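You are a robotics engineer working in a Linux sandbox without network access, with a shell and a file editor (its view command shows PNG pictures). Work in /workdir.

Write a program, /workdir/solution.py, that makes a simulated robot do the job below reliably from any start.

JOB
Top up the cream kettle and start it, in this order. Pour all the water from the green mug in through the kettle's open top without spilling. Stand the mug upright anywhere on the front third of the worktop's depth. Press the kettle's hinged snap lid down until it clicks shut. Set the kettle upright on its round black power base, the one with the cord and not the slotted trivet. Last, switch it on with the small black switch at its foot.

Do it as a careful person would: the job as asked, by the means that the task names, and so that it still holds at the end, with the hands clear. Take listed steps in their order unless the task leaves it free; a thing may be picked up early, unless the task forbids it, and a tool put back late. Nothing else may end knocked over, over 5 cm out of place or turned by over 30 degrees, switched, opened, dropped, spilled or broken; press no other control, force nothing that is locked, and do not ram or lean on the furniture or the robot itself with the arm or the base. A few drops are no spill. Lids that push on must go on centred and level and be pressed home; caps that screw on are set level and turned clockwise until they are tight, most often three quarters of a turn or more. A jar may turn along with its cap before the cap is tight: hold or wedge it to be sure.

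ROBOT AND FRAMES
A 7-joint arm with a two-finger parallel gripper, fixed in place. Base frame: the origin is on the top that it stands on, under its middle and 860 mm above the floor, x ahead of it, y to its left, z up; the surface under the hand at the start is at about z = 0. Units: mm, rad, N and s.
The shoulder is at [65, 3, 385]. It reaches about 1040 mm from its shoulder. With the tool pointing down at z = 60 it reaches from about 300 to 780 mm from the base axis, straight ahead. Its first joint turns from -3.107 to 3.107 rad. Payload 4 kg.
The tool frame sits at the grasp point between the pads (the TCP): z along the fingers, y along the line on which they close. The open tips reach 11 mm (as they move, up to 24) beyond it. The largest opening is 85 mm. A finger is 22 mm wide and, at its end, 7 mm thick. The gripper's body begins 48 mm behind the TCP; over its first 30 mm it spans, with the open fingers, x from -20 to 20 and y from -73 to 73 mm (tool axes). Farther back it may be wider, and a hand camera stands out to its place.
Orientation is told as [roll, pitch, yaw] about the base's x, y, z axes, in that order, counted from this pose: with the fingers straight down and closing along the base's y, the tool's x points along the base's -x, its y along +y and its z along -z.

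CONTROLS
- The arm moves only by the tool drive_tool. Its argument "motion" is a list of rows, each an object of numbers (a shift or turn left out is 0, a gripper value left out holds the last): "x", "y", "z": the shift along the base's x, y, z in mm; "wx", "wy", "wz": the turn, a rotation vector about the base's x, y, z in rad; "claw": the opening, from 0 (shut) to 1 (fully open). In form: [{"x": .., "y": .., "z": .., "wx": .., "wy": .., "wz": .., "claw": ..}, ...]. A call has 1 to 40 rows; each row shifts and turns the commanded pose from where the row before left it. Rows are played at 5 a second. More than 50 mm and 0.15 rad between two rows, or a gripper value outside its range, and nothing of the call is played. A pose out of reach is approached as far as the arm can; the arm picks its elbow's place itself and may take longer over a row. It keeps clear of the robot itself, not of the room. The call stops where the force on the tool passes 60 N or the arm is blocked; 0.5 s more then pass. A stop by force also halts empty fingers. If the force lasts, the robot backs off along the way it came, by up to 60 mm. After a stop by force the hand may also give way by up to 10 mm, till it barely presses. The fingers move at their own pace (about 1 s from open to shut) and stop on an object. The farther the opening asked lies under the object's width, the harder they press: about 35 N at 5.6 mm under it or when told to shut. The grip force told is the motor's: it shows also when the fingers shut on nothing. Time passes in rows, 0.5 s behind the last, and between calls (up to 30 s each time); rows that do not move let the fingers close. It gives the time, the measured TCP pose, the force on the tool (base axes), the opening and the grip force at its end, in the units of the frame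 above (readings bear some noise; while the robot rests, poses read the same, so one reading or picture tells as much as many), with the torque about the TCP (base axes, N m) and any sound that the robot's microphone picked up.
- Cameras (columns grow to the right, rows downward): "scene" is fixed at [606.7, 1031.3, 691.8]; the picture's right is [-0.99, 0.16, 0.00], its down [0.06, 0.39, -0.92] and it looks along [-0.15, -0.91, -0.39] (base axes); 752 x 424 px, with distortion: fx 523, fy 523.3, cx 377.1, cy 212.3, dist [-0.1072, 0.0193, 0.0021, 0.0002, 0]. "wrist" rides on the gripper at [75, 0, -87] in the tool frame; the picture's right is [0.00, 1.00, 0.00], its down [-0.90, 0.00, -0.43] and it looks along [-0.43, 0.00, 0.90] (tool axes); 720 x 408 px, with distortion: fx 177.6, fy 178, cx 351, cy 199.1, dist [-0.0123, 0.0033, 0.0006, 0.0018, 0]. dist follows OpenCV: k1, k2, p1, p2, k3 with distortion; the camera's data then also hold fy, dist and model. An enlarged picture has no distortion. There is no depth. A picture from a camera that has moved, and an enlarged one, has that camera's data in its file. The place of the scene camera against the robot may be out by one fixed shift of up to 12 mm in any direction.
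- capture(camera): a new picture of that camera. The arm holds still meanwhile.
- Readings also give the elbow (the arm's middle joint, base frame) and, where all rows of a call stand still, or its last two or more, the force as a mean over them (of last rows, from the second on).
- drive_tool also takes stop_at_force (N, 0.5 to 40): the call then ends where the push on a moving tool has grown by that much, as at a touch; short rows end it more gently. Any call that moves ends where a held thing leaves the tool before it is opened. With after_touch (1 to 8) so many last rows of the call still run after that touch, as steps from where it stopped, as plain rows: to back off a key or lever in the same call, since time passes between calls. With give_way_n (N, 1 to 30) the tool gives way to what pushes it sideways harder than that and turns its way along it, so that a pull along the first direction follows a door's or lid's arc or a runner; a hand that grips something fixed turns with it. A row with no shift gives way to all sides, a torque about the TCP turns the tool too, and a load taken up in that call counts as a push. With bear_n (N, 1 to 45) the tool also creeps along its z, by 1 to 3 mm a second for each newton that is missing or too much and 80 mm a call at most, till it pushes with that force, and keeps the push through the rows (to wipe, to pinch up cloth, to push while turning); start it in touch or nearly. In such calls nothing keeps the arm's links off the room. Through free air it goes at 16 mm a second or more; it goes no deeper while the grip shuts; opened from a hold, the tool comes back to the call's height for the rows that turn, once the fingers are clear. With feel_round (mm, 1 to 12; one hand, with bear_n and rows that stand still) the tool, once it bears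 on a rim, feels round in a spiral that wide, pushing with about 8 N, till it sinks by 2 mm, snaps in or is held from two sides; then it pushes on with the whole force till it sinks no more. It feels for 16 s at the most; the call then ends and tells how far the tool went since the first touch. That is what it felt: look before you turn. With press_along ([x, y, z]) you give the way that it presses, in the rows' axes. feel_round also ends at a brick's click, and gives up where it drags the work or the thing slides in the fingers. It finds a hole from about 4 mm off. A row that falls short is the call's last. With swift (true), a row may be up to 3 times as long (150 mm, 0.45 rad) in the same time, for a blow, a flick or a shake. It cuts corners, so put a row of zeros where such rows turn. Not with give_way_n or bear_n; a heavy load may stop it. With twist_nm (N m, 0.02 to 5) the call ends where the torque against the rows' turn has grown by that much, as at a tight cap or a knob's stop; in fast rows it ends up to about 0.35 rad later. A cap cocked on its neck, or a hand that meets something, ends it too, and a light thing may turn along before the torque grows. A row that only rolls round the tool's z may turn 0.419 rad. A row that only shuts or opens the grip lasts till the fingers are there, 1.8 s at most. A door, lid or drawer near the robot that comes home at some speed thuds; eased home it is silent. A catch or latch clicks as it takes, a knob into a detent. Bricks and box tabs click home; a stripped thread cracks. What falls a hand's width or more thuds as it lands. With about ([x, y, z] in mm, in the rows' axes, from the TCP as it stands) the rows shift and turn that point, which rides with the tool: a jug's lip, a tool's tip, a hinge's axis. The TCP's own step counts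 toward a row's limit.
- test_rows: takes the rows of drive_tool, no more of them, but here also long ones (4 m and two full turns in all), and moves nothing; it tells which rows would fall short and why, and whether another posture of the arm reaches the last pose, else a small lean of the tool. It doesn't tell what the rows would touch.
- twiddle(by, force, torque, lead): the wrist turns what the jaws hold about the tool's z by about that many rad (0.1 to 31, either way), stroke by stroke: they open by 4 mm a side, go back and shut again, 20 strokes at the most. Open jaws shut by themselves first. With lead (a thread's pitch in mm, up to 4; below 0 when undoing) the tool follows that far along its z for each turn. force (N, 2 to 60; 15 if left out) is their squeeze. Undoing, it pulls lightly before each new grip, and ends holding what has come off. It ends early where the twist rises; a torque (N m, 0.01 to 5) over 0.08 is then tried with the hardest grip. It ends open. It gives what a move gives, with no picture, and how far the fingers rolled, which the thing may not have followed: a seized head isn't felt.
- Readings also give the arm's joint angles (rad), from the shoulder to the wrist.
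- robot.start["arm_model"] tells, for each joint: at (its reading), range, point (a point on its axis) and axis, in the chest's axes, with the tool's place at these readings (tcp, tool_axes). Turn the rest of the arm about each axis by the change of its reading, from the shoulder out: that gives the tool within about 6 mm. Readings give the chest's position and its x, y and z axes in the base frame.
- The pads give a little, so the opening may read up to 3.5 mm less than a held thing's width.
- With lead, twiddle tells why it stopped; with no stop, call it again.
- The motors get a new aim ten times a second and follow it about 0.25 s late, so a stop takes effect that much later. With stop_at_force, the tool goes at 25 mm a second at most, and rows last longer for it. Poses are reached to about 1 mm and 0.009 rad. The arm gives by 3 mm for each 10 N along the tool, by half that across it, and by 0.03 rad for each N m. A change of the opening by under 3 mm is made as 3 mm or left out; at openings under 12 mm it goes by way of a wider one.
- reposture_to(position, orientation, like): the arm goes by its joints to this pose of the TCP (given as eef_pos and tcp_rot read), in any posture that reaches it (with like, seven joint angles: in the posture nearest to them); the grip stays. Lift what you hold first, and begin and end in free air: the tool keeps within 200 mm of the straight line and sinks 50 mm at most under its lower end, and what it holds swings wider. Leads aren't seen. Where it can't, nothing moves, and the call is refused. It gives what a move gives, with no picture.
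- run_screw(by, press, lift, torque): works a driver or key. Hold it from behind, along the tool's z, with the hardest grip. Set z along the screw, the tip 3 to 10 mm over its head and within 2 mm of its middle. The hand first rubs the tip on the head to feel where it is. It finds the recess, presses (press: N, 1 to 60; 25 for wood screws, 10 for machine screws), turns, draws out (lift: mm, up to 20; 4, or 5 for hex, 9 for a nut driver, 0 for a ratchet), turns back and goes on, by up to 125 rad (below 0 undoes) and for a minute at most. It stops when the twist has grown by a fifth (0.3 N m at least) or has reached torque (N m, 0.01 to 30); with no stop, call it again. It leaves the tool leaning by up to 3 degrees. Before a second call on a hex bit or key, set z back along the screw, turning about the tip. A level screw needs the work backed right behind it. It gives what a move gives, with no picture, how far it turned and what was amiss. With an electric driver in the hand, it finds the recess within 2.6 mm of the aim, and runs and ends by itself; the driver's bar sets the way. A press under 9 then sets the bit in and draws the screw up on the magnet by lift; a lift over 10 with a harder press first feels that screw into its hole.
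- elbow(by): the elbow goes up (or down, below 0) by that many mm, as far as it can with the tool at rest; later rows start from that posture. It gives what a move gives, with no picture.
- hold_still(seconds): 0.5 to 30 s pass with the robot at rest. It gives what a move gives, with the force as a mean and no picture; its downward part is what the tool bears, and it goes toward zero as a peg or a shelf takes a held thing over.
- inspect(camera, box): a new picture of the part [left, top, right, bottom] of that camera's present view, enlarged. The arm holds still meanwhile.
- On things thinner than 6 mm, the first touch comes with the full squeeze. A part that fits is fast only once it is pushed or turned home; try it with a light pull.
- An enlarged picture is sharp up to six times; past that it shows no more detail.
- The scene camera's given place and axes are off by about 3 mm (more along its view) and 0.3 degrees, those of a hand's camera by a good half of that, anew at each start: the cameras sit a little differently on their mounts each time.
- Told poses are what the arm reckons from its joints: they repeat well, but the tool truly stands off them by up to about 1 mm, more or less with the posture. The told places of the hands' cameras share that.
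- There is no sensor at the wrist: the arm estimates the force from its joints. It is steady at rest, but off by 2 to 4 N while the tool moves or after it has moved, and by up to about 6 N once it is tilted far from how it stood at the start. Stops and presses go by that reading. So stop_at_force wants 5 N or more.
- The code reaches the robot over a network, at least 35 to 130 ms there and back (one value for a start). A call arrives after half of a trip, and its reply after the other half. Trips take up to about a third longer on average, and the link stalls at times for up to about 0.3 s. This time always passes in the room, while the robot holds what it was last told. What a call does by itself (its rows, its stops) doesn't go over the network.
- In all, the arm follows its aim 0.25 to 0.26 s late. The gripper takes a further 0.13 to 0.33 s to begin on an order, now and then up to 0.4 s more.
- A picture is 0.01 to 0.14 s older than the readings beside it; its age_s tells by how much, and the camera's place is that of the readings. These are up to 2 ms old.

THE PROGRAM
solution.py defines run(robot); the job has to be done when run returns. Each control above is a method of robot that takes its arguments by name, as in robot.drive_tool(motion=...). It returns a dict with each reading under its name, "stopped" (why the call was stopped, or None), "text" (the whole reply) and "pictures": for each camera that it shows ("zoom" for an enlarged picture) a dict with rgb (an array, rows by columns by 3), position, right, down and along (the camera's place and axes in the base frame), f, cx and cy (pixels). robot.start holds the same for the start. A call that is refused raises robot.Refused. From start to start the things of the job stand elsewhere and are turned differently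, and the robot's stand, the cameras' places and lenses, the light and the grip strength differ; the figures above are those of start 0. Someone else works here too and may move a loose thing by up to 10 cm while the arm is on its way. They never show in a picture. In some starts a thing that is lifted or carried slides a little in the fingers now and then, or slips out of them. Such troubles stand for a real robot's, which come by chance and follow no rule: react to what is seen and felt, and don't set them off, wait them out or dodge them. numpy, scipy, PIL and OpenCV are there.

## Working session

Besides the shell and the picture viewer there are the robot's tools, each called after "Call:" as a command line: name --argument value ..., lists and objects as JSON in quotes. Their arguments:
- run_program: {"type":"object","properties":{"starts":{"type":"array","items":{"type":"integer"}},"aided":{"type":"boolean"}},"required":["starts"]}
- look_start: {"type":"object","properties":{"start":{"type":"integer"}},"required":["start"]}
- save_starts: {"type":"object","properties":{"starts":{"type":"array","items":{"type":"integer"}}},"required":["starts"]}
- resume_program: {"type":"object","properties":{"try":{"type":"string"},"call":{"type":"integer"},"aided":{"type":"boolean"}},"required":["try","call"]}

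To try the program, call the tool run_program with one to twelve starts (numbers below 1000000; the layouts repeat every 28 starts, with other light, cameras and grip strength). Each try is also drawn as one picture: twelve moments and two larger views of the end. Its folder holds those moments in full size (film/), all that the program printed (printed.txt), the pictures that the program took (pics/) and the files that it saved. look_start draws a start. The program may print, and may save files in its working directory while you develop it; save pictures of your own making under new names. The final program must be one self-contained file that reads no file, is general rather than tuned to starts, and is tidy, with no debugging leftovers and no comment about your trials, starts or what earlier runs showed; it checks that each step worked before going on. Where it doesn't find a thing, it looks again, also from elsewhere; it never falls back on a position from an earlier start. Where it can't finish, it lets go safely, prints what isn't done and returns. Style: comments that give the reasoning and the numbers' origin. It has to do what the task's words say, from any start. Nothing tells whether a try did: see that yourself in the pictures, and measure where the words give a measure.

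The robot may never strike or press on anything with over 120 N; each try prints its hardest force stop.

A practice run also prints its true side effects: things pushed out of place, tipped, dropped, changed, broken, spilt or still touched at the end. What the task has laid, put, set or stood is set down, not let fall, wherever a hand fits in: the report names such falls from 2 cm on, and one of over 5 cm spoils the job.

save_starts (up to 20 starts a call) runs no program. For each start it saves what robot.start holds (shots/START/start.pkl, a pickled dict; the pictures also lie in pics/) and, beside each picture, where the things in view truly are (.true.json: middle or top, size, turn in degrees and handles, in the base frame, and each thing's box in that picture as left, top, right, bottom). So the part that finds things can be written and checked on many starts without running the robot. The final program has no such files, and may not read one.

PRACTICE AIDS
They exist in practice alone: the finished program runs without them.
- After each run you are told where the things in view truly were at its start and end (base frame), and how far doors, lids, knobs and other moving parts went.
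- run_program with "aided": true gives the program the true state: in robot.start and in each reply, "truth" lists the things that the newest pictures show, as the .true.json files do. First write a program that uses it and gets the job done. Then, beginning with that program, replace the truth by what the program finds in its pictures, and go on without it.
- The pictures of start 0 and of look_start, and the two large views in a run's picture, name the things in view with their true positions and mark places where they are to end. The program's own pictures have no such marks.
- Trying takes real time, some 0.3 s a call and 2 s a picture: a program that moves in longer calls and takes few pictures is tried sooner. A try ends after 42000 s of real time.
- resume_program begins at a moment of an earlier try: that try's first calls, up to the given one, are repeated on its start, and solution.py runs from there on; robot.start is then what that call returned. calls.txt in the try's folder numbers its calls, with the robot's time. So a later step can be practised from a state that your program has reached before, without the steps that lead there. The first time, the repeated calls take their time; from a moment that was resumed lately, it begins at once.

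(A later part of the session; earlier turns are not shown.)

```bash
cd /workdir && cat src/d_ways.py src/e_hand.py
```

```text
# ---------------------------------------------------------------- ways to do each step
# Each function gives the costs of many ways and a function that makes the legs of some.

STAND_OFF = 90.0  # the hand stops this far short of a thing and looks at it again
HOVER = 25.0  # a carried thing's last stop over the place where it is set down
OVER_LID, OVER_CLUTTER = 335.0, CLUTTER + 40  # carrying heights; the open lid's top is at 305
OPENING = {"mug": FULL_OPENING, "kettle": 46.0}  # 11 mm on each side of the kettle's handle
GRIP_WIDTH = {"mug": 2 * MUG_RADIUS, "kettle": 2 * KETTLE_HANDLE_RADIUS}
WEIGHT = {"mug": 6.0, "kettle": 15.0}  # with their water, as the arm feels them
CAMERA = np.array([75, 0, -87.0])  # the wrist camera's place in the tool's frame


def slanted(turn, dip):
    """The direction with this heading that points down by this angle."""
    return times(np.cos(dip), heading(turn)) - times(np.sin(dip), UP)


def at_height(t, z):
    return raised(t, z - t[..., 2, 3])


def across(start, spot, swing, z, steps=9):
    """Paths of an upright thing at the height z to a spot, turning by swing on the way."""
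    share = np.linspace(0, 1, steps)
    places = place_of(start) + times(share, (spot - place_of(start))[..., None, :])
    return at_height(upright(places, yaw_of(start) + swing[:, None] * share), z)


def swings(start, yaw, long_way):
    """The turn from a pose's yaw to another yaw, the short or the long way round."""
    swing = wrapped(yaw - yaw_of(start))
    return swing - long_way * np.sign(swing) * 2 * np.pi


def taking(grip, name):
    """The legs on which the open hand comes to a grip along its fingers."""
    return [Leg(chain(backed(grip, STAND_OFF)), OPENING[name]),
            Leg(chain(backed(grip, STAND_OFF / 2), grip), OPENING[name], 6, (name,))]


def leaving(grip, name):
    return [Leg(chain(grip, backed(grip, STAND_OFF), steps=2), OPENING[name], 6, (name,))]


def holding(path, grip, name, margin=10.0, on=None):
    """The leg on which the hand carries a thing along a path of that thing."""
    load = (MUG_BALLS if name == "mug" else KETTLE_BALLS, inverse(grip), (name, on))
    return [Leg(path @ grip[..., None, :, :], GRIP_WIDTH[name] + 8 * (name == "kettle"), margin, (name,),
                load, 0.0 if on else WEIGHT[name])]


def view_ways(points, steep, chance):
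    """Poses from which the wrist camera sees these points, the more `steep` the more from
    right above. The fingers leave it free from 20 degrees over their line to 30 under it."""
    middle = points.mean(0) * [1, 1, 0]
    toward = np.arctan2(middle[1], middle[0])
    short, aside, z, dip, roll = choices([0, 70, 140, 220, 300], [-100, 0, 100], [430, 510, 590],
                                         np.arange(45, 91, 15) * DEG, np.array([0, 90, -90, 180]) * DEG)
    eyes = carried(upright(middle, toward), np.column_stack([-short, aside, z]))
    cameras = aimed(eyes, slanted(toward, dip), heading(toward) + UP) @ upright((0, 0, 0), roll)
    x, y, far = np.moveaxis(carried(inverse(cameras), points), -1, 0)
    seen = (np.abs(np.arctan2(x, far) + 5 * DEG) < 25 * DEG) & (np.abs(y) < 1.5 * far)
    cost = (3 * (1 - seen.mean(1)) + steep * np.hypot(short, aside) / z + z / 1000 + 0.05 * np.abs(roll)
            + RANDOM.uniform(0, chance, len(z)))
    return cost, lambda i: [Leg(chain(cameras[i] @ pose(-CAMERA)), FULL_OPENING, 45)]


def front_spots(world, away_from, apart):
    """Places along the middle of the front third, the better the farther from a thing."""
    x, y = choices(np.arange(-700, -160, 30), -DEPTH / 6 + np.array([-35, 0, 35]))
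    spots = carried(world.room, np.column_stack([x, y, 0 * x]))
    crowded = np.maximum(apart - np.linalg.norm(spots - place_of(away_from), axis=1), 0)
    return spots, crowded / 150 + np.abs(y + DEPTH / 6) / 200


def mug_grips(turn, dip, z, short):
    """Tool poses in the mug's frame across its middle, if the mug leaves room for them."""
    grips = backed(aimed(times(z, UP), slanted(turn, dip), heading(turn) + UP), short)
    handle = least_gap(lambda p: to_line(p, MUG_HANDLE), grips, finger_balls(80)) - MUG_HANDLE_RADIUS
    return grips[np.minimum(least_gap(to_mug, grips, PALM_BALLS), handle) > 4.5]


# To pour, the hand comes almost level with the mug's handle beyond the fingertips. It holds
# the mug at half its height, 5 mm short of its axis so that the palm clears the rim.
# Where there is no room for that, it comes more steeply and has to hold it higher.
POUR_GRIPS = np.concatenate([
    mug_grips(*choices(np.arange(-50, 51, 10) * DEG, np.array([14, 22]) * DEG, [48], [5])),
    mug_grips(*choices(np.r_[-50:51:20, 150:211:20] * DEG, np.array([36, 52]) * DEG, [64], [5]))])
TOP_GRIPS = mug_grips(*choices(np.r_[-45:46:15, 135:226:15] * DEG, np.array([55, 70, 85]) * DEG, [66], [0]))

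# The lip's height over the kettle's rim at each tilt, so that the mug's wall and foot clear
# the rim by 15 mm. Water first runs back along the wall, so the lip starts past the middle.
POUR_TILT = np.array([0, 15, 30, 45, 60, 75, 90, 102, 114]) * DEG
POUR_HEIGHT = np.array([122, 118, 106, 88, 66, 44, 26, 20, 20])
POUR_AHEAD = np.array([10, 10, 12, 14, 14, 12, 7, 1, -5])


def pouring(middle, lip, toward):
    """The mug's poses as it tilts over the point of its rim at the angle `lip`."""
    middle, lip, toward = (np.asarray(v)[:, None] for v in (middle, lip, toward))
    where = middle + times(POUR_AHEAD, heading(toward)) + times(POUR_HEIGHT, UP)
    tilt = turned(times(POUR_TILT, heading(toward + np.pi / 2)))
    return (pose(where, tilt) @ upright((0, 0, 0), toward - lip)
            @ pose(-MUG_RADIUS * heading(lip) - MUG_HEIGHT * UP))


def pour_ways(world, mug, held=None):
    """From the mug's pose to the end of the pour. The open lid often forces the mug higher.
    Water that meets a finger or the handle is thrown about, so the lip keeps from both."""
    grips = POUR_GRIPS if held is None else held[None]
    which, aside, toward, extra, shy = choices(
        range(len(grips)), np.arange(-52.5, 53, 15) * DEG, np.arange(0, 360, 10) * DEG,
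        [5, 35, 65, 100, 115], [0, 8])
    which = which.astype(int)
    lip = wrapped(np.arctan2(grips[which, 1, 2], grips[which, 0, 2]) + aside)
    swing = swings(mug, toward - lip, 0)
    cost = (extra / 110 + shy / 40 + 0.6 * (aside / (60 * DEG)) ** 4 + 0.1 * np.abs(swing)
            + np.maximum(60 - np.abs(lip) / DEG, 0) / 50 + 0.5 * (grips[which, 2, 2] < -0.5))
    middle = carried(world.kettle, times(-shy, EX) + times(KETTLE_HEIGHT + extra, UP))

    def legs(i):
        grip, pour = grips[which[i]], pouring(middle[i], lip[i], toward[i])
        over = across(mug, place_of(pour[:, 0]), swing[i], OVER_LID)
        lift = taking(mug @ grip, "mug") + holding(
            chain(raised(mug, HOVER), over[:, 0], steps=4), grip, "mug")
        return (lift if held is None else []) + holding(over, grip, "mug") + holding(
            np.concatenate([chain(over[:, -1], pour[:, 0], steps=2), pour[:, 1:]], 1), grip, "mug", 12)

    return np.where(np.abs(lip) > 39 * DEG, cost, np.inf), legs


def down_ways(world, name, thing, grip, hold, here):
    """From a thing's pose in the air to a place on the front third, and off it. The place is
    well away from the other thing, or, with `here`, right below if that is free."""
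    spots, cost = front_spots(world, world.kettle if name == "mug" else world.mug, 380)
    if here and -DEPTH / 3 + 45 < place_of(inverse(world.room) @ thing)[1] < -45:
        spots, cost = np.vstack([spots, place_of(thing)]), np.r_[cost + 1, 0]
    which, swing, z = choices(range(len(spots)), np.arange(-240, 241, 15) * DEG,
                              np.unique(np.maximum(thing[2, 3], [HOVER, OVER_CLUTTER, OVER_LID])))
    which = which.astype(int)

    def legs(i):
        over = across(thing, spots[which[i]], swing[i], z[i, None], 13)
        down = chain(over[:, -1], at_height(over[:, -1], HOVER), steps=4)
        return (holding(chain(thing, over[:, 0], steps=3)[:, 1:], hold, name, 0, "top")
                + holding(over, hold, name, 5) + holding(down, hold, name, 5)
                + leaving(at_height(over[:, -1], 0) @ grip, name))

    return cost[which] + 0.08 * np.abs(swing) + (z - thing[2, 3]) / 200, legs


def shift_ways(world, name, goal):
    """To stand the mug or the kettle at a goal from where it can be taken for its step.
    The mug is lifted from above; the kettle is drawn over the worktop."""
    thing = getattr(world, name)
    grips, costs, z = ((TOP_GRIPS, 1 + TOP_GRIPS[:, 2, 2], HOVER) if name == "mug"
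                       else (DRAW_GRIPS, DRAW_COSTS, 0))
    which, long_way = choices(range(len(grips)), [0, 1]).astype(int)
    grip, swing = grips[which], swings(thing, yaw_of(goal), long_way)

    def legs(i):
        path = across(thing, place_of(goal), swing[i], z, 13)
        return (taking(thing @ grip[i], name) + holding(path[:, 1:], grip[i], name, 5, "top")
                + leaving(goal @ grip[i], name))

    return np.where(np.abs(swing) < 230 * DEG, costs[which] + 0.2 * np.abs(swing), np.inf), legs


def pointing(lean, toward, roll):
    """Poses of the shut hand, leaning to point toward a heading, that have the lowest part of
    the fingertips at the origin: the middle of their end, of an edge, or a corner."""
    tools = aimed((0, 0, 0), slanted(toward, np.pi / 2 - lean), heading(toward) + UP) @ upright((0, 0, 0), roll)
    corners = carried(tools, np.array([[x, y, tip_reach(0)] for x in (-10, 10) for y in (-6, 6)]))
    weight = np.exp(-corners[..., 2:] / 1.5)
    lowest = (weight * corners).sum(1) / weight.sum(1)
    lowest[:, 2] = corners[..., 2].min(1)
    return pose(-lowest) @ tools


def pressing(spot, hands, touch):
    """The legs on which the fingertips come to a spot and straight down on it."""
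    on = pose(spot) @ hands
    return [Leg(chain(backed(raised(on, 20), STAND_OFF)), 0), Leg(chain(raised(on, 20)), 0, 7),
            Leg(chain(raised(on, -4)), 0, 4, (touch,))]


def lid_ways(world):
    """The fingertips sweep the open lid over by its knob; a lid that lies on its catch they
    press straight down on its knob, since a push from the side would slide the kettle."""
    lean, toward, roll = choices(np.array([6, 18, 30, 42, 54]) * DEG, np.arange(0, 360, 20) * DEG,
                                 np.array([0, 90, -90]) * DEG)
    hands = pointing(lean, toward, roll)
    knob = carried(lid_frame(world.lid), KNOB[None])[0]
    behind, swept, knob = carried(world.kettle, knob + np.array([[42, 0, -4], [-50, 0, -4], [0, 0, 0]]))

    def legs(i):
        if world.lid < LID_OPEN / 2:
            return pressing(knob, hands[i], "lid")
        start = pose(behind) @ hands[i]
        return [Leg(chain(backed(start, STAND_OFF)), 0), Leg(chain(start), 0, 10),
                Leg(chain(pose(swept) @ hands[i]), 0, 10, ("lid",))]

    return lean ** 2 + 0.15 * np.abs(roll), legs


def switch_ways(world):
    """The hand leans in from outside, so that it clears the kettle's body and handle."""
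    lean, aside, roll = choices(np.array([12, 24, 36]) * DEG, np.arange(-60, 61, 30) * DEG,
                                np.array([0, 90, -90, 180]) * DEG)
    paddle = world.kettle @ switch_frame()
    hands = pointing(lean, yaw_of(paddle) + np.pi + aside, roll)
    return (lean ** 2 + 0.1 * np.abs(aside) + 0.15 * np.abs(roll),
            lambda i: pressing(carried(paddle, PRESS_POINT[None])[0], hands[i], "switch"))


def draw_grips():
    """Tool poses in the kettle's frame that pinch the top bar of its handle from above, and
    their costs. Those that lean over the lid or aside reach a handle by the wall. The knob is
    no hold, since a pull on it undoes the lid's catch."""
    dip, lean, side = choices(np.arange(55, 126, 10) * DEG, np.array([0, -18, 18, -36, 36]) * DEG, [-1, 1])
    grips = about([0, 0, 180], times(lean, EX)) @ aimed([98, 0, 184], slanted(0 * dip, dip), times(side, EX))
    lid = least_gap(lambda p: to_lid(p, 0), grips, hand_balls(OPENING["kettle"]))
    return grips[lid > 5], (1 + grips[:, 2, 2] + np.abs(lean))[lid > 5]


def wrench_grips():
    """Tool poses in the kettle's frame with one finger inside the upright bar of the handle
    and one outside it. Pads on the bar's sides would let the 1.5 kg swing down between them;
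    for the same reason the fingers lie square to the handle's plane. They dip but little,
    since a steep hand would bear the bar on its very tips."""
    side, dip = choices([-1, 1], np.array([12, 21, 30]) * DEG)
    return backed(aimed([125, 0, 124], slanted(side * 90 * DEG, dip), UP), -5)


def wedged(grips, angle):
    """Such grips, rolled so far that the pads' edges wedge the bar and bear the kettle level."""
    return grips @ upright((0, 0, 0), angle * np.sign(grips[..., 1, 2]))


def leaning(holds, angle):
    """Such holds, tipped so that the kettle leans toward the hand. It hangs from its handle
    like a door: toward the hand it soon rests on a finger's link, the other way it would
    swing right round."""
    return about(place_of(holds), times(angle * np.sign(holds[..., 1, 2]), EX)) @ holds


def wedge_at(width):
    """The wedge's angle, from how far the bar has prised the pads apart."""
    angles = np.linspace(0, 50 * DEG, 26)
    return np.interp(width, GRIP_WIDTH["kettle"] / np.cos(angles) + FINGER_WIDTH * np.tan(angles), angles)


(DRAW_GRIPS, DRAW_COSTS), WRENCH_GRIPS = draw_grips(), wrench_grips()
BASE_YAWS = np.arange(0, 360, 5) * DEG


def base_yaw_costs(arm, world):
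    """How well the kettle's handle and switch are clear, and the switch can be pressed, for
    each turn of the kettle on its base."""
    costs = []
    for yaw in BASE_YAWS:
        there = world.but(kettle=upright(place_of(world.base) + BASE_SEAT * UP, yaw), lid=0)
        room = least_gap(lambda p: there.distance(p, ("kettle",)), there.kettle, KETTLE_JUTS)
        cost, legs = switch_ways(there)
        press = spare_room(arm, there, legs(np.arange(len(cost)))) if room > 5 else np.zeros(1)
        costs.append(2 / (1 + (press > 0).sum()) + 4 / room if (press > 0).any() else np.inf)
    return np.array(costs)


def kettle_ways(world, yaw_costs, kettle, grips, holds, lean, taken=False):
    """From the kettle's pose to the base, and off its handle. `grips` are the hand's poses
    on the standing kettle, `holds` those on the hanging one. It leans till it is over the base."""
    which, yaw, long_way = choices(range(len(grips)), range(len(BASE_YAWS)), [0, 1]).astype(int)
    swing = swings(kettle, BASE_YAWS[yaw], long_way)
    dip = -np.arcsin(grips[which, 2, 2])
    cost = yaw_costs[yaw] + 0.1 * np.abs(swing) + 2 * np.maximum(dip - 21 * DEG, 0)
    # Where the base is close under the plug, the wide foot comes down in front of that.
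    above = place_of(world.base) + OVER_CLUTTER * UP
    above += world.room[:3, 1] * np.clip(KETTLE_FOOT + 25 - world.distance(above, ("clutter", "kettle")), 0, 25)

    def legs(i):
        grip, hold = grips[which[i]], holds[which[i]]
        over = across(kettle, above, swing[i], OVER_CLUTTER, 13)
        seated = upright(place_of(world.base) + BASE_SEAT * UP, BASE_YAWS[yaw[i]])
        lift = taking(kettle @ grip, "kettle") + holding(
            chain(raised(kettle, HOVER), over[:, 0], steps=2), leaning(hold, lean), "kettle", 6)
        down = holding(chain(over[:, -1], raised(seated, 2 * HOVER), steps=2)[:, 1:], hold, "kettle", 4)
        return (([] if taken else lift) + holding(over, leaning(hold, lean), "kettle", 6) + down
                + [Leg(chain(seated @ hold), OPENING["kettle"], 6, ("kettle",))]
                + leaving(seated @ grip, "kettle"))

    return np.where(np.abs(swing) < 260 * DEG, cost, np.inf), legs


def goals(world, name):
    """Where to stand a thing that can't be taken where it is, the likeliest first. The hand
    has most room for the mug from the open front, and for the kettle with its handle toward
    the arm; a handle that is by the wall may have to be turned to the back first."""
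    other, best_out, yaws = ((world.kettle, 330, [-130, -90, -50]) if name == "mug"
                             else (world.mug, 600, [-150, -168, 175, -60]))
    thing, (spots, cost) = getattr(world, name), front_spots(world, other, 330)
    cost += np.linalg.norm(spots - place_of(thing), axis=1) / 300
    cost += np.maximum(np.abs(np.linalg.norm(spots[:, :2] - [60, 0], axis=1) - best_out) - 40, 0) / 80
    which, yaw = choices(range(len(spots)), np.array(yaws) * DEG + yaw_of(world.room))
    cost = cost[which.astype(int)] + 0.15 * np.abs(swings(thing, yaw, 0))
    order = np.argsort(cost + RANDOM.uniform(0, 0.4, len(cost)))[:40]
    return upright(spots[which[order].astype(int)], yaw[order])
# ---------------------------------------------------------------- the robot's controls

FINGERS_DOWN = np.diag([-1.0, 1, -1])  # the tool's axes at roll, pitch and yaw 0
ROW_TIME, MOST_ROWS = 0.2, 40


class Hand:
    """Moves in terms of poses, and keeps the latest readings."""

    def __init__(self, robot):
        self.robot, self.arm, self.clicks = robot, Arm(robot.start), 0
        self.note(robot.start)

    def note(self, reply):
        turn = Rotation.from_euler("xyz", reply["tcp_rot"]).as_matrix()
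        self.tool = pose(reply["eef_pos"], turn @ FINGERS_DOWN)
        self.q, self.width = np.array(reply["joint angles"]), reply["grip_width"]
        self.squeeze, self.stopped = reply["finger_force"], reply.get("stopped")
        self.clicks += str(reply.get("heard")).count("click")

    def wait(self, seconds=0.5):
        self.note(self.robot.hold_still(seconds=seconds))

    def open_to(self, width):
        self.note(self.robot.drive_tool(motion=[{"claw": width / FULL_OPENING}]))

    def glide(self, path, speed=150.0, swing=0.5, **options):
        """Along the poses, at no more than these mm and rad a second, easing in and out.
        Rows count from the measured pose, which makes up for the arm's sag under a load.
        Tells whether the end was reached."""
        path = np.concatenate([self.tool[None], np.reshape(path, (-1, 4, 4))])
        shift, turn = (np.linalg.norm(v, axis=-1) for v in gap_between(path[:-1], path[1:]))
        due = np.r_[0, np.cumsum(np.maximum(shift / speed, turn / swing) / ROW_TIME + 1e-6)]
        calls = int(np.ceil(due[-1] / (MOST_ROWS - 3)))
        count = int(np.ceil(due[-1] / calls)) + 2
        ease = np.minimum(3, np.minimum(np.arange(count) + 1, count - np.arange(count)))
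        for call in range(calls):
            at = np.interp((call + np.r_[0, np.cumsum(ease)] / ease.sum()) * due[-1] / calls,
                           due, np.arange(len(path)))
            before = np.minimum(at.astype(int), len(path) - 2)
            poses = part_way(path[before], path[before + 1], at - before)
            rows = np.concatenate(gap_between(poses[:-1], poses[1:]), 1).tolist()
            self.note(self.robot.drive_tool(
                motion=[dict(zip(("x", "y", "z", "wx", "wy", "wz"), row)) for row in rows], **options))
            if self.stopped:
                return False
        return True

    def move(self, path, *pace, **options):
        """A glide on which nothing should be met."""
        goal = np.reshape(path, (-1, 4, 4))[-1]
        if not self.glide(path, *pace, **options):
            raise Trouble(f"a move was stopped: {self.stopped}")
        if np.linalg.norm(place_of(goal) - place_of(self.tool)) > 12:
            raise Trouble("a move fell short")

    def travel(self, world, posture, goal):
        """By the joints to a posture, in hops so short that the arm keeps to the route."""
        route = find_route(self.arm, world, self.q, posture, max(self.width, 0))
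        for a, b in zip(route, route[1:]):
            for q in np.linspace(a, b, 2 + int(np.abs(b - a).max() / 0.6))[1:]:
                tool = self.arm.forward(q)[0]
                turn = Rotation.from_matrix(tool[:3, :3] @ FINGERS_DOWN).as_euler("xyz")
                self.note(self.robot.reposture_to(
                    position=place_of(tool).tolist(), orientation=turn.tolist(), like=q.tolist()))
                if self.stopped:
                    raise Trouble(f"the arm was stopped on its way: {self.stopped}")
        if np.linalg.norm(place_of(goal) - place_of(self.tool)) > 2:
            self.move(goal)
```

```bash
cd /workdir && cat src/h_job.py
```

```text
# ---------------------------------------------------------------- the job

TRIES = 6  # for each step
BLUR = (5.0, 4 * DEG)  # the mug's pose in the hand is measured no better than this
SLID = (12.0, 10 * DEG)  # a thing that moves more than this in the fingers is gripped anew
MOVED = (10.0, 10 * DEG)  # a thing that is farther than this from its place needs a new plan
# The weaker the fingers' squeeze (N), the more aslant the kettle's 1.7 N m wedge its handle.
SQUEEZES, WEDGES = [18, 22, 34, 42], np.array([34, 28, 15, 8]) * DEG
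LEAN = 11 * DEG  # of the hand; the handle rolls between the pads, so the kettle leans half as much


def differ(a, b, limits):
    return any(np.linalg.norm(gap) > limit for gap, limit in zip(gap_between(a, b), limits))


class Job:
    def __init__(self, robot):
        self.hand, self.world = Hand(robot), World()
        self.arm, self.eyes = self.hand.arm, Eyes(robot, self.hand)
        self.held = None  # the name of what is in the hand
        self.grip = self.hold = None  # the tool's pose in that thing's frame: as taken, and now
        self.wedge = None  # the angle of the kettle's handle between the pads, while it is lifted
        self.strength = SQUEEZES[0]  # the fingers' squeeze, as felt on the last thing
        self.trail = None  # the path by which the hand came near to a thing
        self.setbacks = 0  # in the present step

    # ------------------------------------------------------------ looking

    def look(self, *needed):
        """Measures the hold and the things named anew, and notes if another thing has moved."""
        world, eyes, lifted = self.world, self.eyes, {}
        eyes.look()
        if self.held:
            thing = eyes.in_hand(self.held, world.but(**{self.held: self.in_air()}))
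            if thing is None:
                raise Trouble(f"the {self.held} is not seen in the hand")
            hold, lifted = inverse(thing) @ self.hand.tool, {self.held: thing}
            if self.held == "kettle" or differ(hold, self.hold, BLUR):
                self.hold = hold
        for name in ("mug", "kettle", "base"):
            if name in needed:
                found, world.lid = eyes.find(name, world)
                if found is None:
                    raise Trouble(f"the {name} is not seen standing anywhere")
                setattr(world, name, found)
            elif name != self.held and getattr(world, name) is not None:
                setattr(world, name, eyes.watch(name, world.but(**lifted)))

    def view(self, points, steep):
        """With each setback, the place to look from is picked more freely."""
        self.go(self.plan(view_ways(points, steep, 0.15 + 0.3 * self.setbacks), "look"), FULL_OPENING)

    def survey(self, *needed):
        """From above the front third, finds the worktop's corner and the things named."""
        world, eyes = self.world, self.eyes
        if world.room is None:
            eyes.look()
            world.room = eyes.room(None)
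        if world.room is None:
            # Turning about the upright is safe wherever the hand is.
            self.hand.move(about(place_of(self.hand.tool), 50 * DEG * UP) @ self.hand.tool)
            raise Trouble("the worktop's corner is not seen")
        self.view(carried(world.room, choices([-600, -400, -200, 0], [-DEPTH / 3, 0], [0, 150]).T), 0.6)
        eyes.look()
        closer = eyes.room(world.room)
        world.room = world.room if closer is None else closer
        self.look(*needed)

    def find_base(self):
        """From above the back of the worktop, then from right above the base."""
        world = self.world
        self.view(carried(world.room, choices([-550, -300, -50], [-700, -400], [0]).T), 0.6)
        self.look("base")
        aslant = self.eyes.pictures[0]
        self.view(ring(190, 0, 12, place_of(world.base)), 3)
        self.look("base")
        world.tall = self.eyes.tall(world, [aslant, self.eyes.pictures[0]])

    # ------------------------------------------------------------ moving

    def plan(self, ways, what, from_here=False):
        plan = best_way(self.arm, self.world, ways, self.hand.q if from_here else None, self.hand.q)
        if plan is None:
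            raise Trouble(f"there is no clear way to {what}")
        return plan

    def go(self, plan, opening):
        self.hand.travel(self.world, plan.posture, plan.paths[0][0])
        if abs(self.hand.width - opening) > 3:
            self.hand.open_to(opening)

    def come_to(self, name, plan, opening):
        """To the start of a plan. Gives its paths, mended for where the thing is now seen."""
        planned = getattr(self.world, name)
        self.go(plan, opening)
        self.look(name)
        seen = getattr(self.world, name)
        if differ(planned, seen, MOVED):
            raise Trouble(f"the {name} has been moved")
        return [seen @ inverse(planned) @ path for path in plan.paths]

    def retreat(self):
        """Back along the trail, from the point of it where the hand is."""
        trail, self.trail = self.trail, None
        if trail is not None:
            shift, turn = (np.linalg.norm(v, axis=-1) for v in gap_between(trail, self.hand.tool))
            self.hand.move(trail[max(np.argmin(shift + 200 * turn) - 1, 0)::-1], 100)

    def in_air(self):
        """The pose of what is held."""
        if self.wedge is not None:
            # What the bar prises open beyond the hand's roll, the kettle tips forward by.
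            wedge = wedge_at(self.hand.width)
            self.hold = about(place_of(self.hold), (wedge - self.wedge) * EY) @ self.hold
            self.wedge = wedge
        return self.hand.tool @ inverse(self.hold)

    def grasp(self, name, paths):
        hand = self.hand
        self.trail = np.concatenate(paths[:2])
        hand.move(paths[0])
        hand.move(paths[1], stop_at_force=12)
        hand.open_to(0)
        if abs(hand.width - GRIP_WIDTH[name]) > 6:
            hand.open_to(OPENING[name])
            raise Trouble(f"the fingers did not close on the {name}")
        self.grip = self.hold = inverse(getattr(self.world, name)) @ hand.tool
        self.held, self.trail, self.strength = name, None, hand.squeeze

    def carry(self, place, yaw, *pace):
        """The held thing to an upright pose."""
        self.in_air()
        self.hand.move(upright(place, yaw) @ self.hold, *pace)

    def check_hold(self):
        if self.hand.width < GRIP_WIDTH[self.held] - 8:
            raise Trouble(f"the {self.held} has slipped out")
        self.look()
        if self.held == "mug" and differ(self.grip, self.hold, SLID):
            raise Trouble("the mug has slid in the fingers")

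    def set_down(self, z):
        """Straight down till what is below takes the weight. At 8 mm a second the stop's lag
        of a quarter second adds 2 mm, which the arm's give turns into some 10 N."""
        thing = self.in_air()
        goal = upright(place_of(thing), yaw_of(thing))
        if thing[2, 3] > z + 14:
            self.hand.move(at_height(goal, z + 14) @ self.hold, 25, stop_at_force=9)
        if self.hand.glide(at_height(goal, z - 20) @ self.hold, 8, stop_at_force=7):
            raise Trouble(f"the {self.held} met nothing to stand on")

    def let_go(self, z):
        """The kettle's handle may have slid or tipped in the fingers, so they first go back
        to their place on it; else the inner one could hook its bend."""
        name, hand, thing = self.held, self.hand, self.in_air()
        thing = at_height(upright(place_of(thing), yaw_of(thing)), z)
        setattr(self.world, name, thing)
        hand.open_to(min(max(OPENING[name], hand.width + 14), FULL_OPENING))
        if self.wedge is not None:
            hand.glide(thing @ self.grip, 25, 0.3)
            hand.open_to(OPENING[name])
        self.held = self.wedge = None
        self.trail = chain(backed(hand.tool, STAND_OFF), hand.tool, steps=6)[0]
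        hand.move(self.trail[0], stop_at_force=10)
        self.trail = None

    def put_down(self, here):
        """On the front third. What has to be lifted first may settle anew in the fingers, so
        the rest of the way is planned again after that."""
        name = self.held
        for _ in range(2):
            grip = self.hold if self.wedge is None else self.grip
            lift, *paths = self.plan(down_ways(self.world, name, self.in_air(), grip, self.hold, here),
                                     f"put the {name} down", True).paths
            rise = lift[-1, 2, 3] - self.hand.tool[2, 3]
            self.hand.move(lift, 60, 0.4)
            if rise < HOVER:
                break
            self.look()
        self.hand.move(np.concatenate(paths[:2]), 100, 0.4)
        with suppress(Trouble):
            self.look()
        self.set_down(0)
        self.let_go(0)

    def shift(self, name, goal, plan):
        paths = self.come_to(name, plan, OPENING[name])
        self.grasp(name, paths)
        if name == "mug":
            self.hand.move(raised(self.hand.tool, HOVER), 40)
            self.check_hold()
            self.hand.move(paths[2], 80)
            self.set_down(0)
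        else:
            # With its handle raised a little, the kettle rides on the far edge of its foot
            # and can't be pulled over.
            self.hand.move(raised(np.concatenate([self.hand.tool[None], paths[2]]), 6), 50, 0.3)
            self.hand.move(paths[2][-1], 15)
        self.let_go(0)
        self.look(name)

    def make_ready(self, name, ways_in, limit):
        """Gives a plan for a step. Where none costs less than the limit, first stands the thing
        where one is better; the limit eases with each place weighed and each shift made."""
        world, arm = self.world, self.arm
        for limit in (limit, limit + 0.7, np.inf):
            best, better = best_way(arm, world, ways_in(world), near=self.hand.q, patience=8), None
            for rank, goal in enumerate(goals(world, name)):
                if best and best.cost < limit + 0.08 * rank:
                    break
                shift = best_way(arm, world, shift_ways(world, name, goal), near=self.hand.q, patience=3)
                then = world.but(**{name: goal})
                step = shift and best_way(arm, then, ways_in(then), patience=6)
                if step and not (best and best.cost < step.cost + 0.3):
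                    best, better = step, (goal, shift)
            if better:
                self.shift(name, *better)
            elif best:
                return best
        raise Trouble(f"there is no clear way to take the {name}")

    def press(self, paths, forces):
        """Presses with growing force till a click comes. The arm gives by up to 5 mm for each
        10 N, so it aims that much deeper; the last push is a plain one, of some 50 N."""
        hand = self.hand
        self.trail = np.concatenate(paths[:2])
        hand.move(self.trail, 80)
        for force in forces + [None]:
            hand.glide(raised(paths[2], -25), 8, **({"stop_at_force": force} if force else {}))
            hand.glide(paths[1], 40)  # this only unloads the arm, where no stop has done so
            hand.move(paths[1], 40)
            if hand.clicks:
                break
        self.retreat()

    def free_hand(self):
        """Draws back from where it went wrong, and puts down what is held."""
        self.retreat()
        if self.held and self.hand.width < GRIP_WIDTH[self.held] - 8:
            self.held = self.wedge = None
            self.hand.move(raised(backed(self.hand.tool, STAND_OFF), 20), 50)
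        if self.held:
            with suppress(Trouble):
                self.look()
            if self.held == "kettle" and self.over_base(self.in_air()):
                self.set_down(BASE_SEAT)
                self.let_go(BASE_SEAT)
            else:
                self.put_down(here=True)

    # ------------------------------------------------------------ the steps

    def pour(self):
        world, hand = self.world, self.hand
        if world.lid < LID_OPEN / 2:
            raise Trouble("the lid is not open")
        plan = self.make_ready("mug", lambda w: pour_ways(w, w.mug), 1.9)
        paths = self.come_to("mug", plan, FULL_OPENING)
        self.grasp("mug", paths)
        hand.move(paths[2][0], 40)
        hand.move(paths[2][1:], 120)
        self.check_hold()
        for _ in range(TRIES):
            kettle, hold = world.kettle, self.hold
            over, tilt = self.plan(pour_ways(world, self.in_air(), hold), "pour", True).paths
            hand.move(over, 120, 0.4)
            self.check_hold()
            if not (differ(kettle, world.kettle, MOVED) or differ(hold, self.hold, (8, 8 * DEG))):
                break
        else:
            raise Trouble("the kettle does not stay in its place")
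        # No water comes up to 45 degrees, so there is time for a last look.
        self.trail, wet = tilt, 3 + np.searchsorted(POUR_TILT, 45 * DEG)
        hand.move(tilt[:wet], 100, 20 * DEG)
        self.check_hold()
        if differ(kettle, world.kettle, MOVED):
            raise Trouble("the kettle has been moved")
        hand.move(tilt[wet:], 100, 20 * DEG)
        hand.wait(2.5)
        self.look()
        if tilt_of(self.in_air()) < 102 * DEG:
            raise Trouble("the mug was not tipped far enough to be empty")

    def stand_mug(self):
        self.retreat()
        if self.held:
            self.look()
            self.put_down(here=False)
        self.look("mug")
        if abs(place_of(inverse(self.world.room) @ self.world.mug)[1] + DEPTH / 6) > DEPTH / 6 - MUG_RADIUS:
            for goal in goals(self.world, "mug"):
                plan = best_way(self.arm, self.world, shift_ways(self.world, "mug", goal), patience=3)
                if plan:
                    self.shift("mug", goal, plan)
                    return self.stand_mug()
            raise Trouble("the mug can't be brought to the front third")

    def shut_lid(self):
        world, hand = self.world, self.hand
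        if world.lid > LID_OPEN / 2 and not hand.clicks:
            paths = self.come_to("kettle", self.plan(lid_ways(world), "push the lid over"), 0)
            self.trail = np.concatenate(paths[:2])
            hand.move(self.trail, 80)
            hand.move(paths[2], stop_at_force=10)
            self.trail = None
            hand.move(raised(backed(hand.tool, 40), 20))
            self.look("kettle")
            if world.lid > LID_OPEN / 2:
                raise Trouble("the lid did not fall")
        if not hand.clicks:
            self.press(self.come_to("kettle", self.plan(lid_ways(world), "press the lid"), 0), [18, 38])
        if not hand.clicks:
            raise Trouble("the lid did not click")
        world.lid = 0

    def seat_kettle(self):
        world, hand = self.world, self.hand
        if world.base is None or np.linalg.norm(place_of(world.kettle) - place_of(world.base)) > 150:
            self.find_base()
        elif self.over_base(world.kettle):
            return
        yaw_costs = base_yaw_costs(self.arm, world)
        wedge = np.interp(self.strength, SQUEEZES, WEDGES)
        holds = wedged(WRENCH_GRIPS, wedge)
        plan = self.make_ready("kettle", lambda w: kettle_ways(w, yaw_costs, w.kettle, WRENCH_GRIPS, holds, LEAN), 1.1)
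        paths = self.come_to("kettle", plan, OPENING["kettle"])
        self.grasp("kettle", paths)
        # The handle comes up first; then the roll lifts the far edge of the foot.
        self.hold, self.wedge = wedged(self.grip, wedge), wedge
        hand.move(np.array([raised(hand.tool, 12), raised(world.kettle, 18) @ leaning(self.hold, LEAN)]), 20, 0.3)
        hand.move(paths[2], 80)
        # The kettle settles in the fingers as it travels, so over the base it is planned anew.
        for lean in (LEAN / 2, 0):
            self.check_hold()
            ways = kettle_ways(world, yaw_costs, self.in_air(), self.grip[None], self.hold[None], lean, True)
            over, down = self.plan(ways, "reach the base", True).paths[:2]
            hand.move(over, 100, 0.35)
        hand.move(down, 50, 0.2)
        self.check_hold()
        self.carry(place_of(world.base) + (BASE_SEAT + HOVER) * UP, yaw_of(self.in_air()), 50, 0.2)
        self.set_down(BASE_SEAT)
        self.let_go(BASE_SEAT)
        self.look("kettle")
        if not self.over_base(world.kettle):
            raise Trouble("the kettle does not sit on its base")

    def over_base(self, kettle):
        """Kettle and base are each measured to about 5 mm."""
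        base = self.world.base
        return base is not None and np.hypot(*place_of(inverse(base) @ kettle)[:2]) < 12

    def switch_on(self):
        world, hand = self.world, self.hand
        if not hand.clicks:
            self.press(self.come_to("kettle", self.plan(switch_ways(world), "press the switch"), 0), [12, 25, 38])
        if not hand.clicks:
            raise Trouble("the switch did not click")


def run(robot):
    job = Job(robot)
    steps = [("pour the water", job.pour, ("mug", "kettle")), ("stand the mug", job.stand_mug, ("mug",)),
             ("shut the lid", job.shut_lid, ("kettle",)),
             ("set the kettle on its base", job.seat_kettle, ("kettle",)),
             ("switch it on", job.switch_on, ("kettle",))]
    for done, (what, step, things) in enumerate(steps):
        job.hand.clicks = 0
        for job.setbacks in range(TRIES):
            try:
                if job.setbacks or not done:
                    job.free_hand()
                    job.survey(*things)
                step()
                break
            except (Trouble, robot.Refused) as trouble:
                print(f"Trying to {what}: {trouble}.")
        else:
            with suppress(Trouble, robot.Refused):
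                job.free_hand()
            with suppress(Trouble, robot.Refused):
                if job.held:  # no free place was in reach, so right where it is
                    job.set_down(0)
                    job.let_go(0)
            print("Not done:", "; ".join(what for what, _, _ in steps[done:]))
            return
    print("Done.")
```

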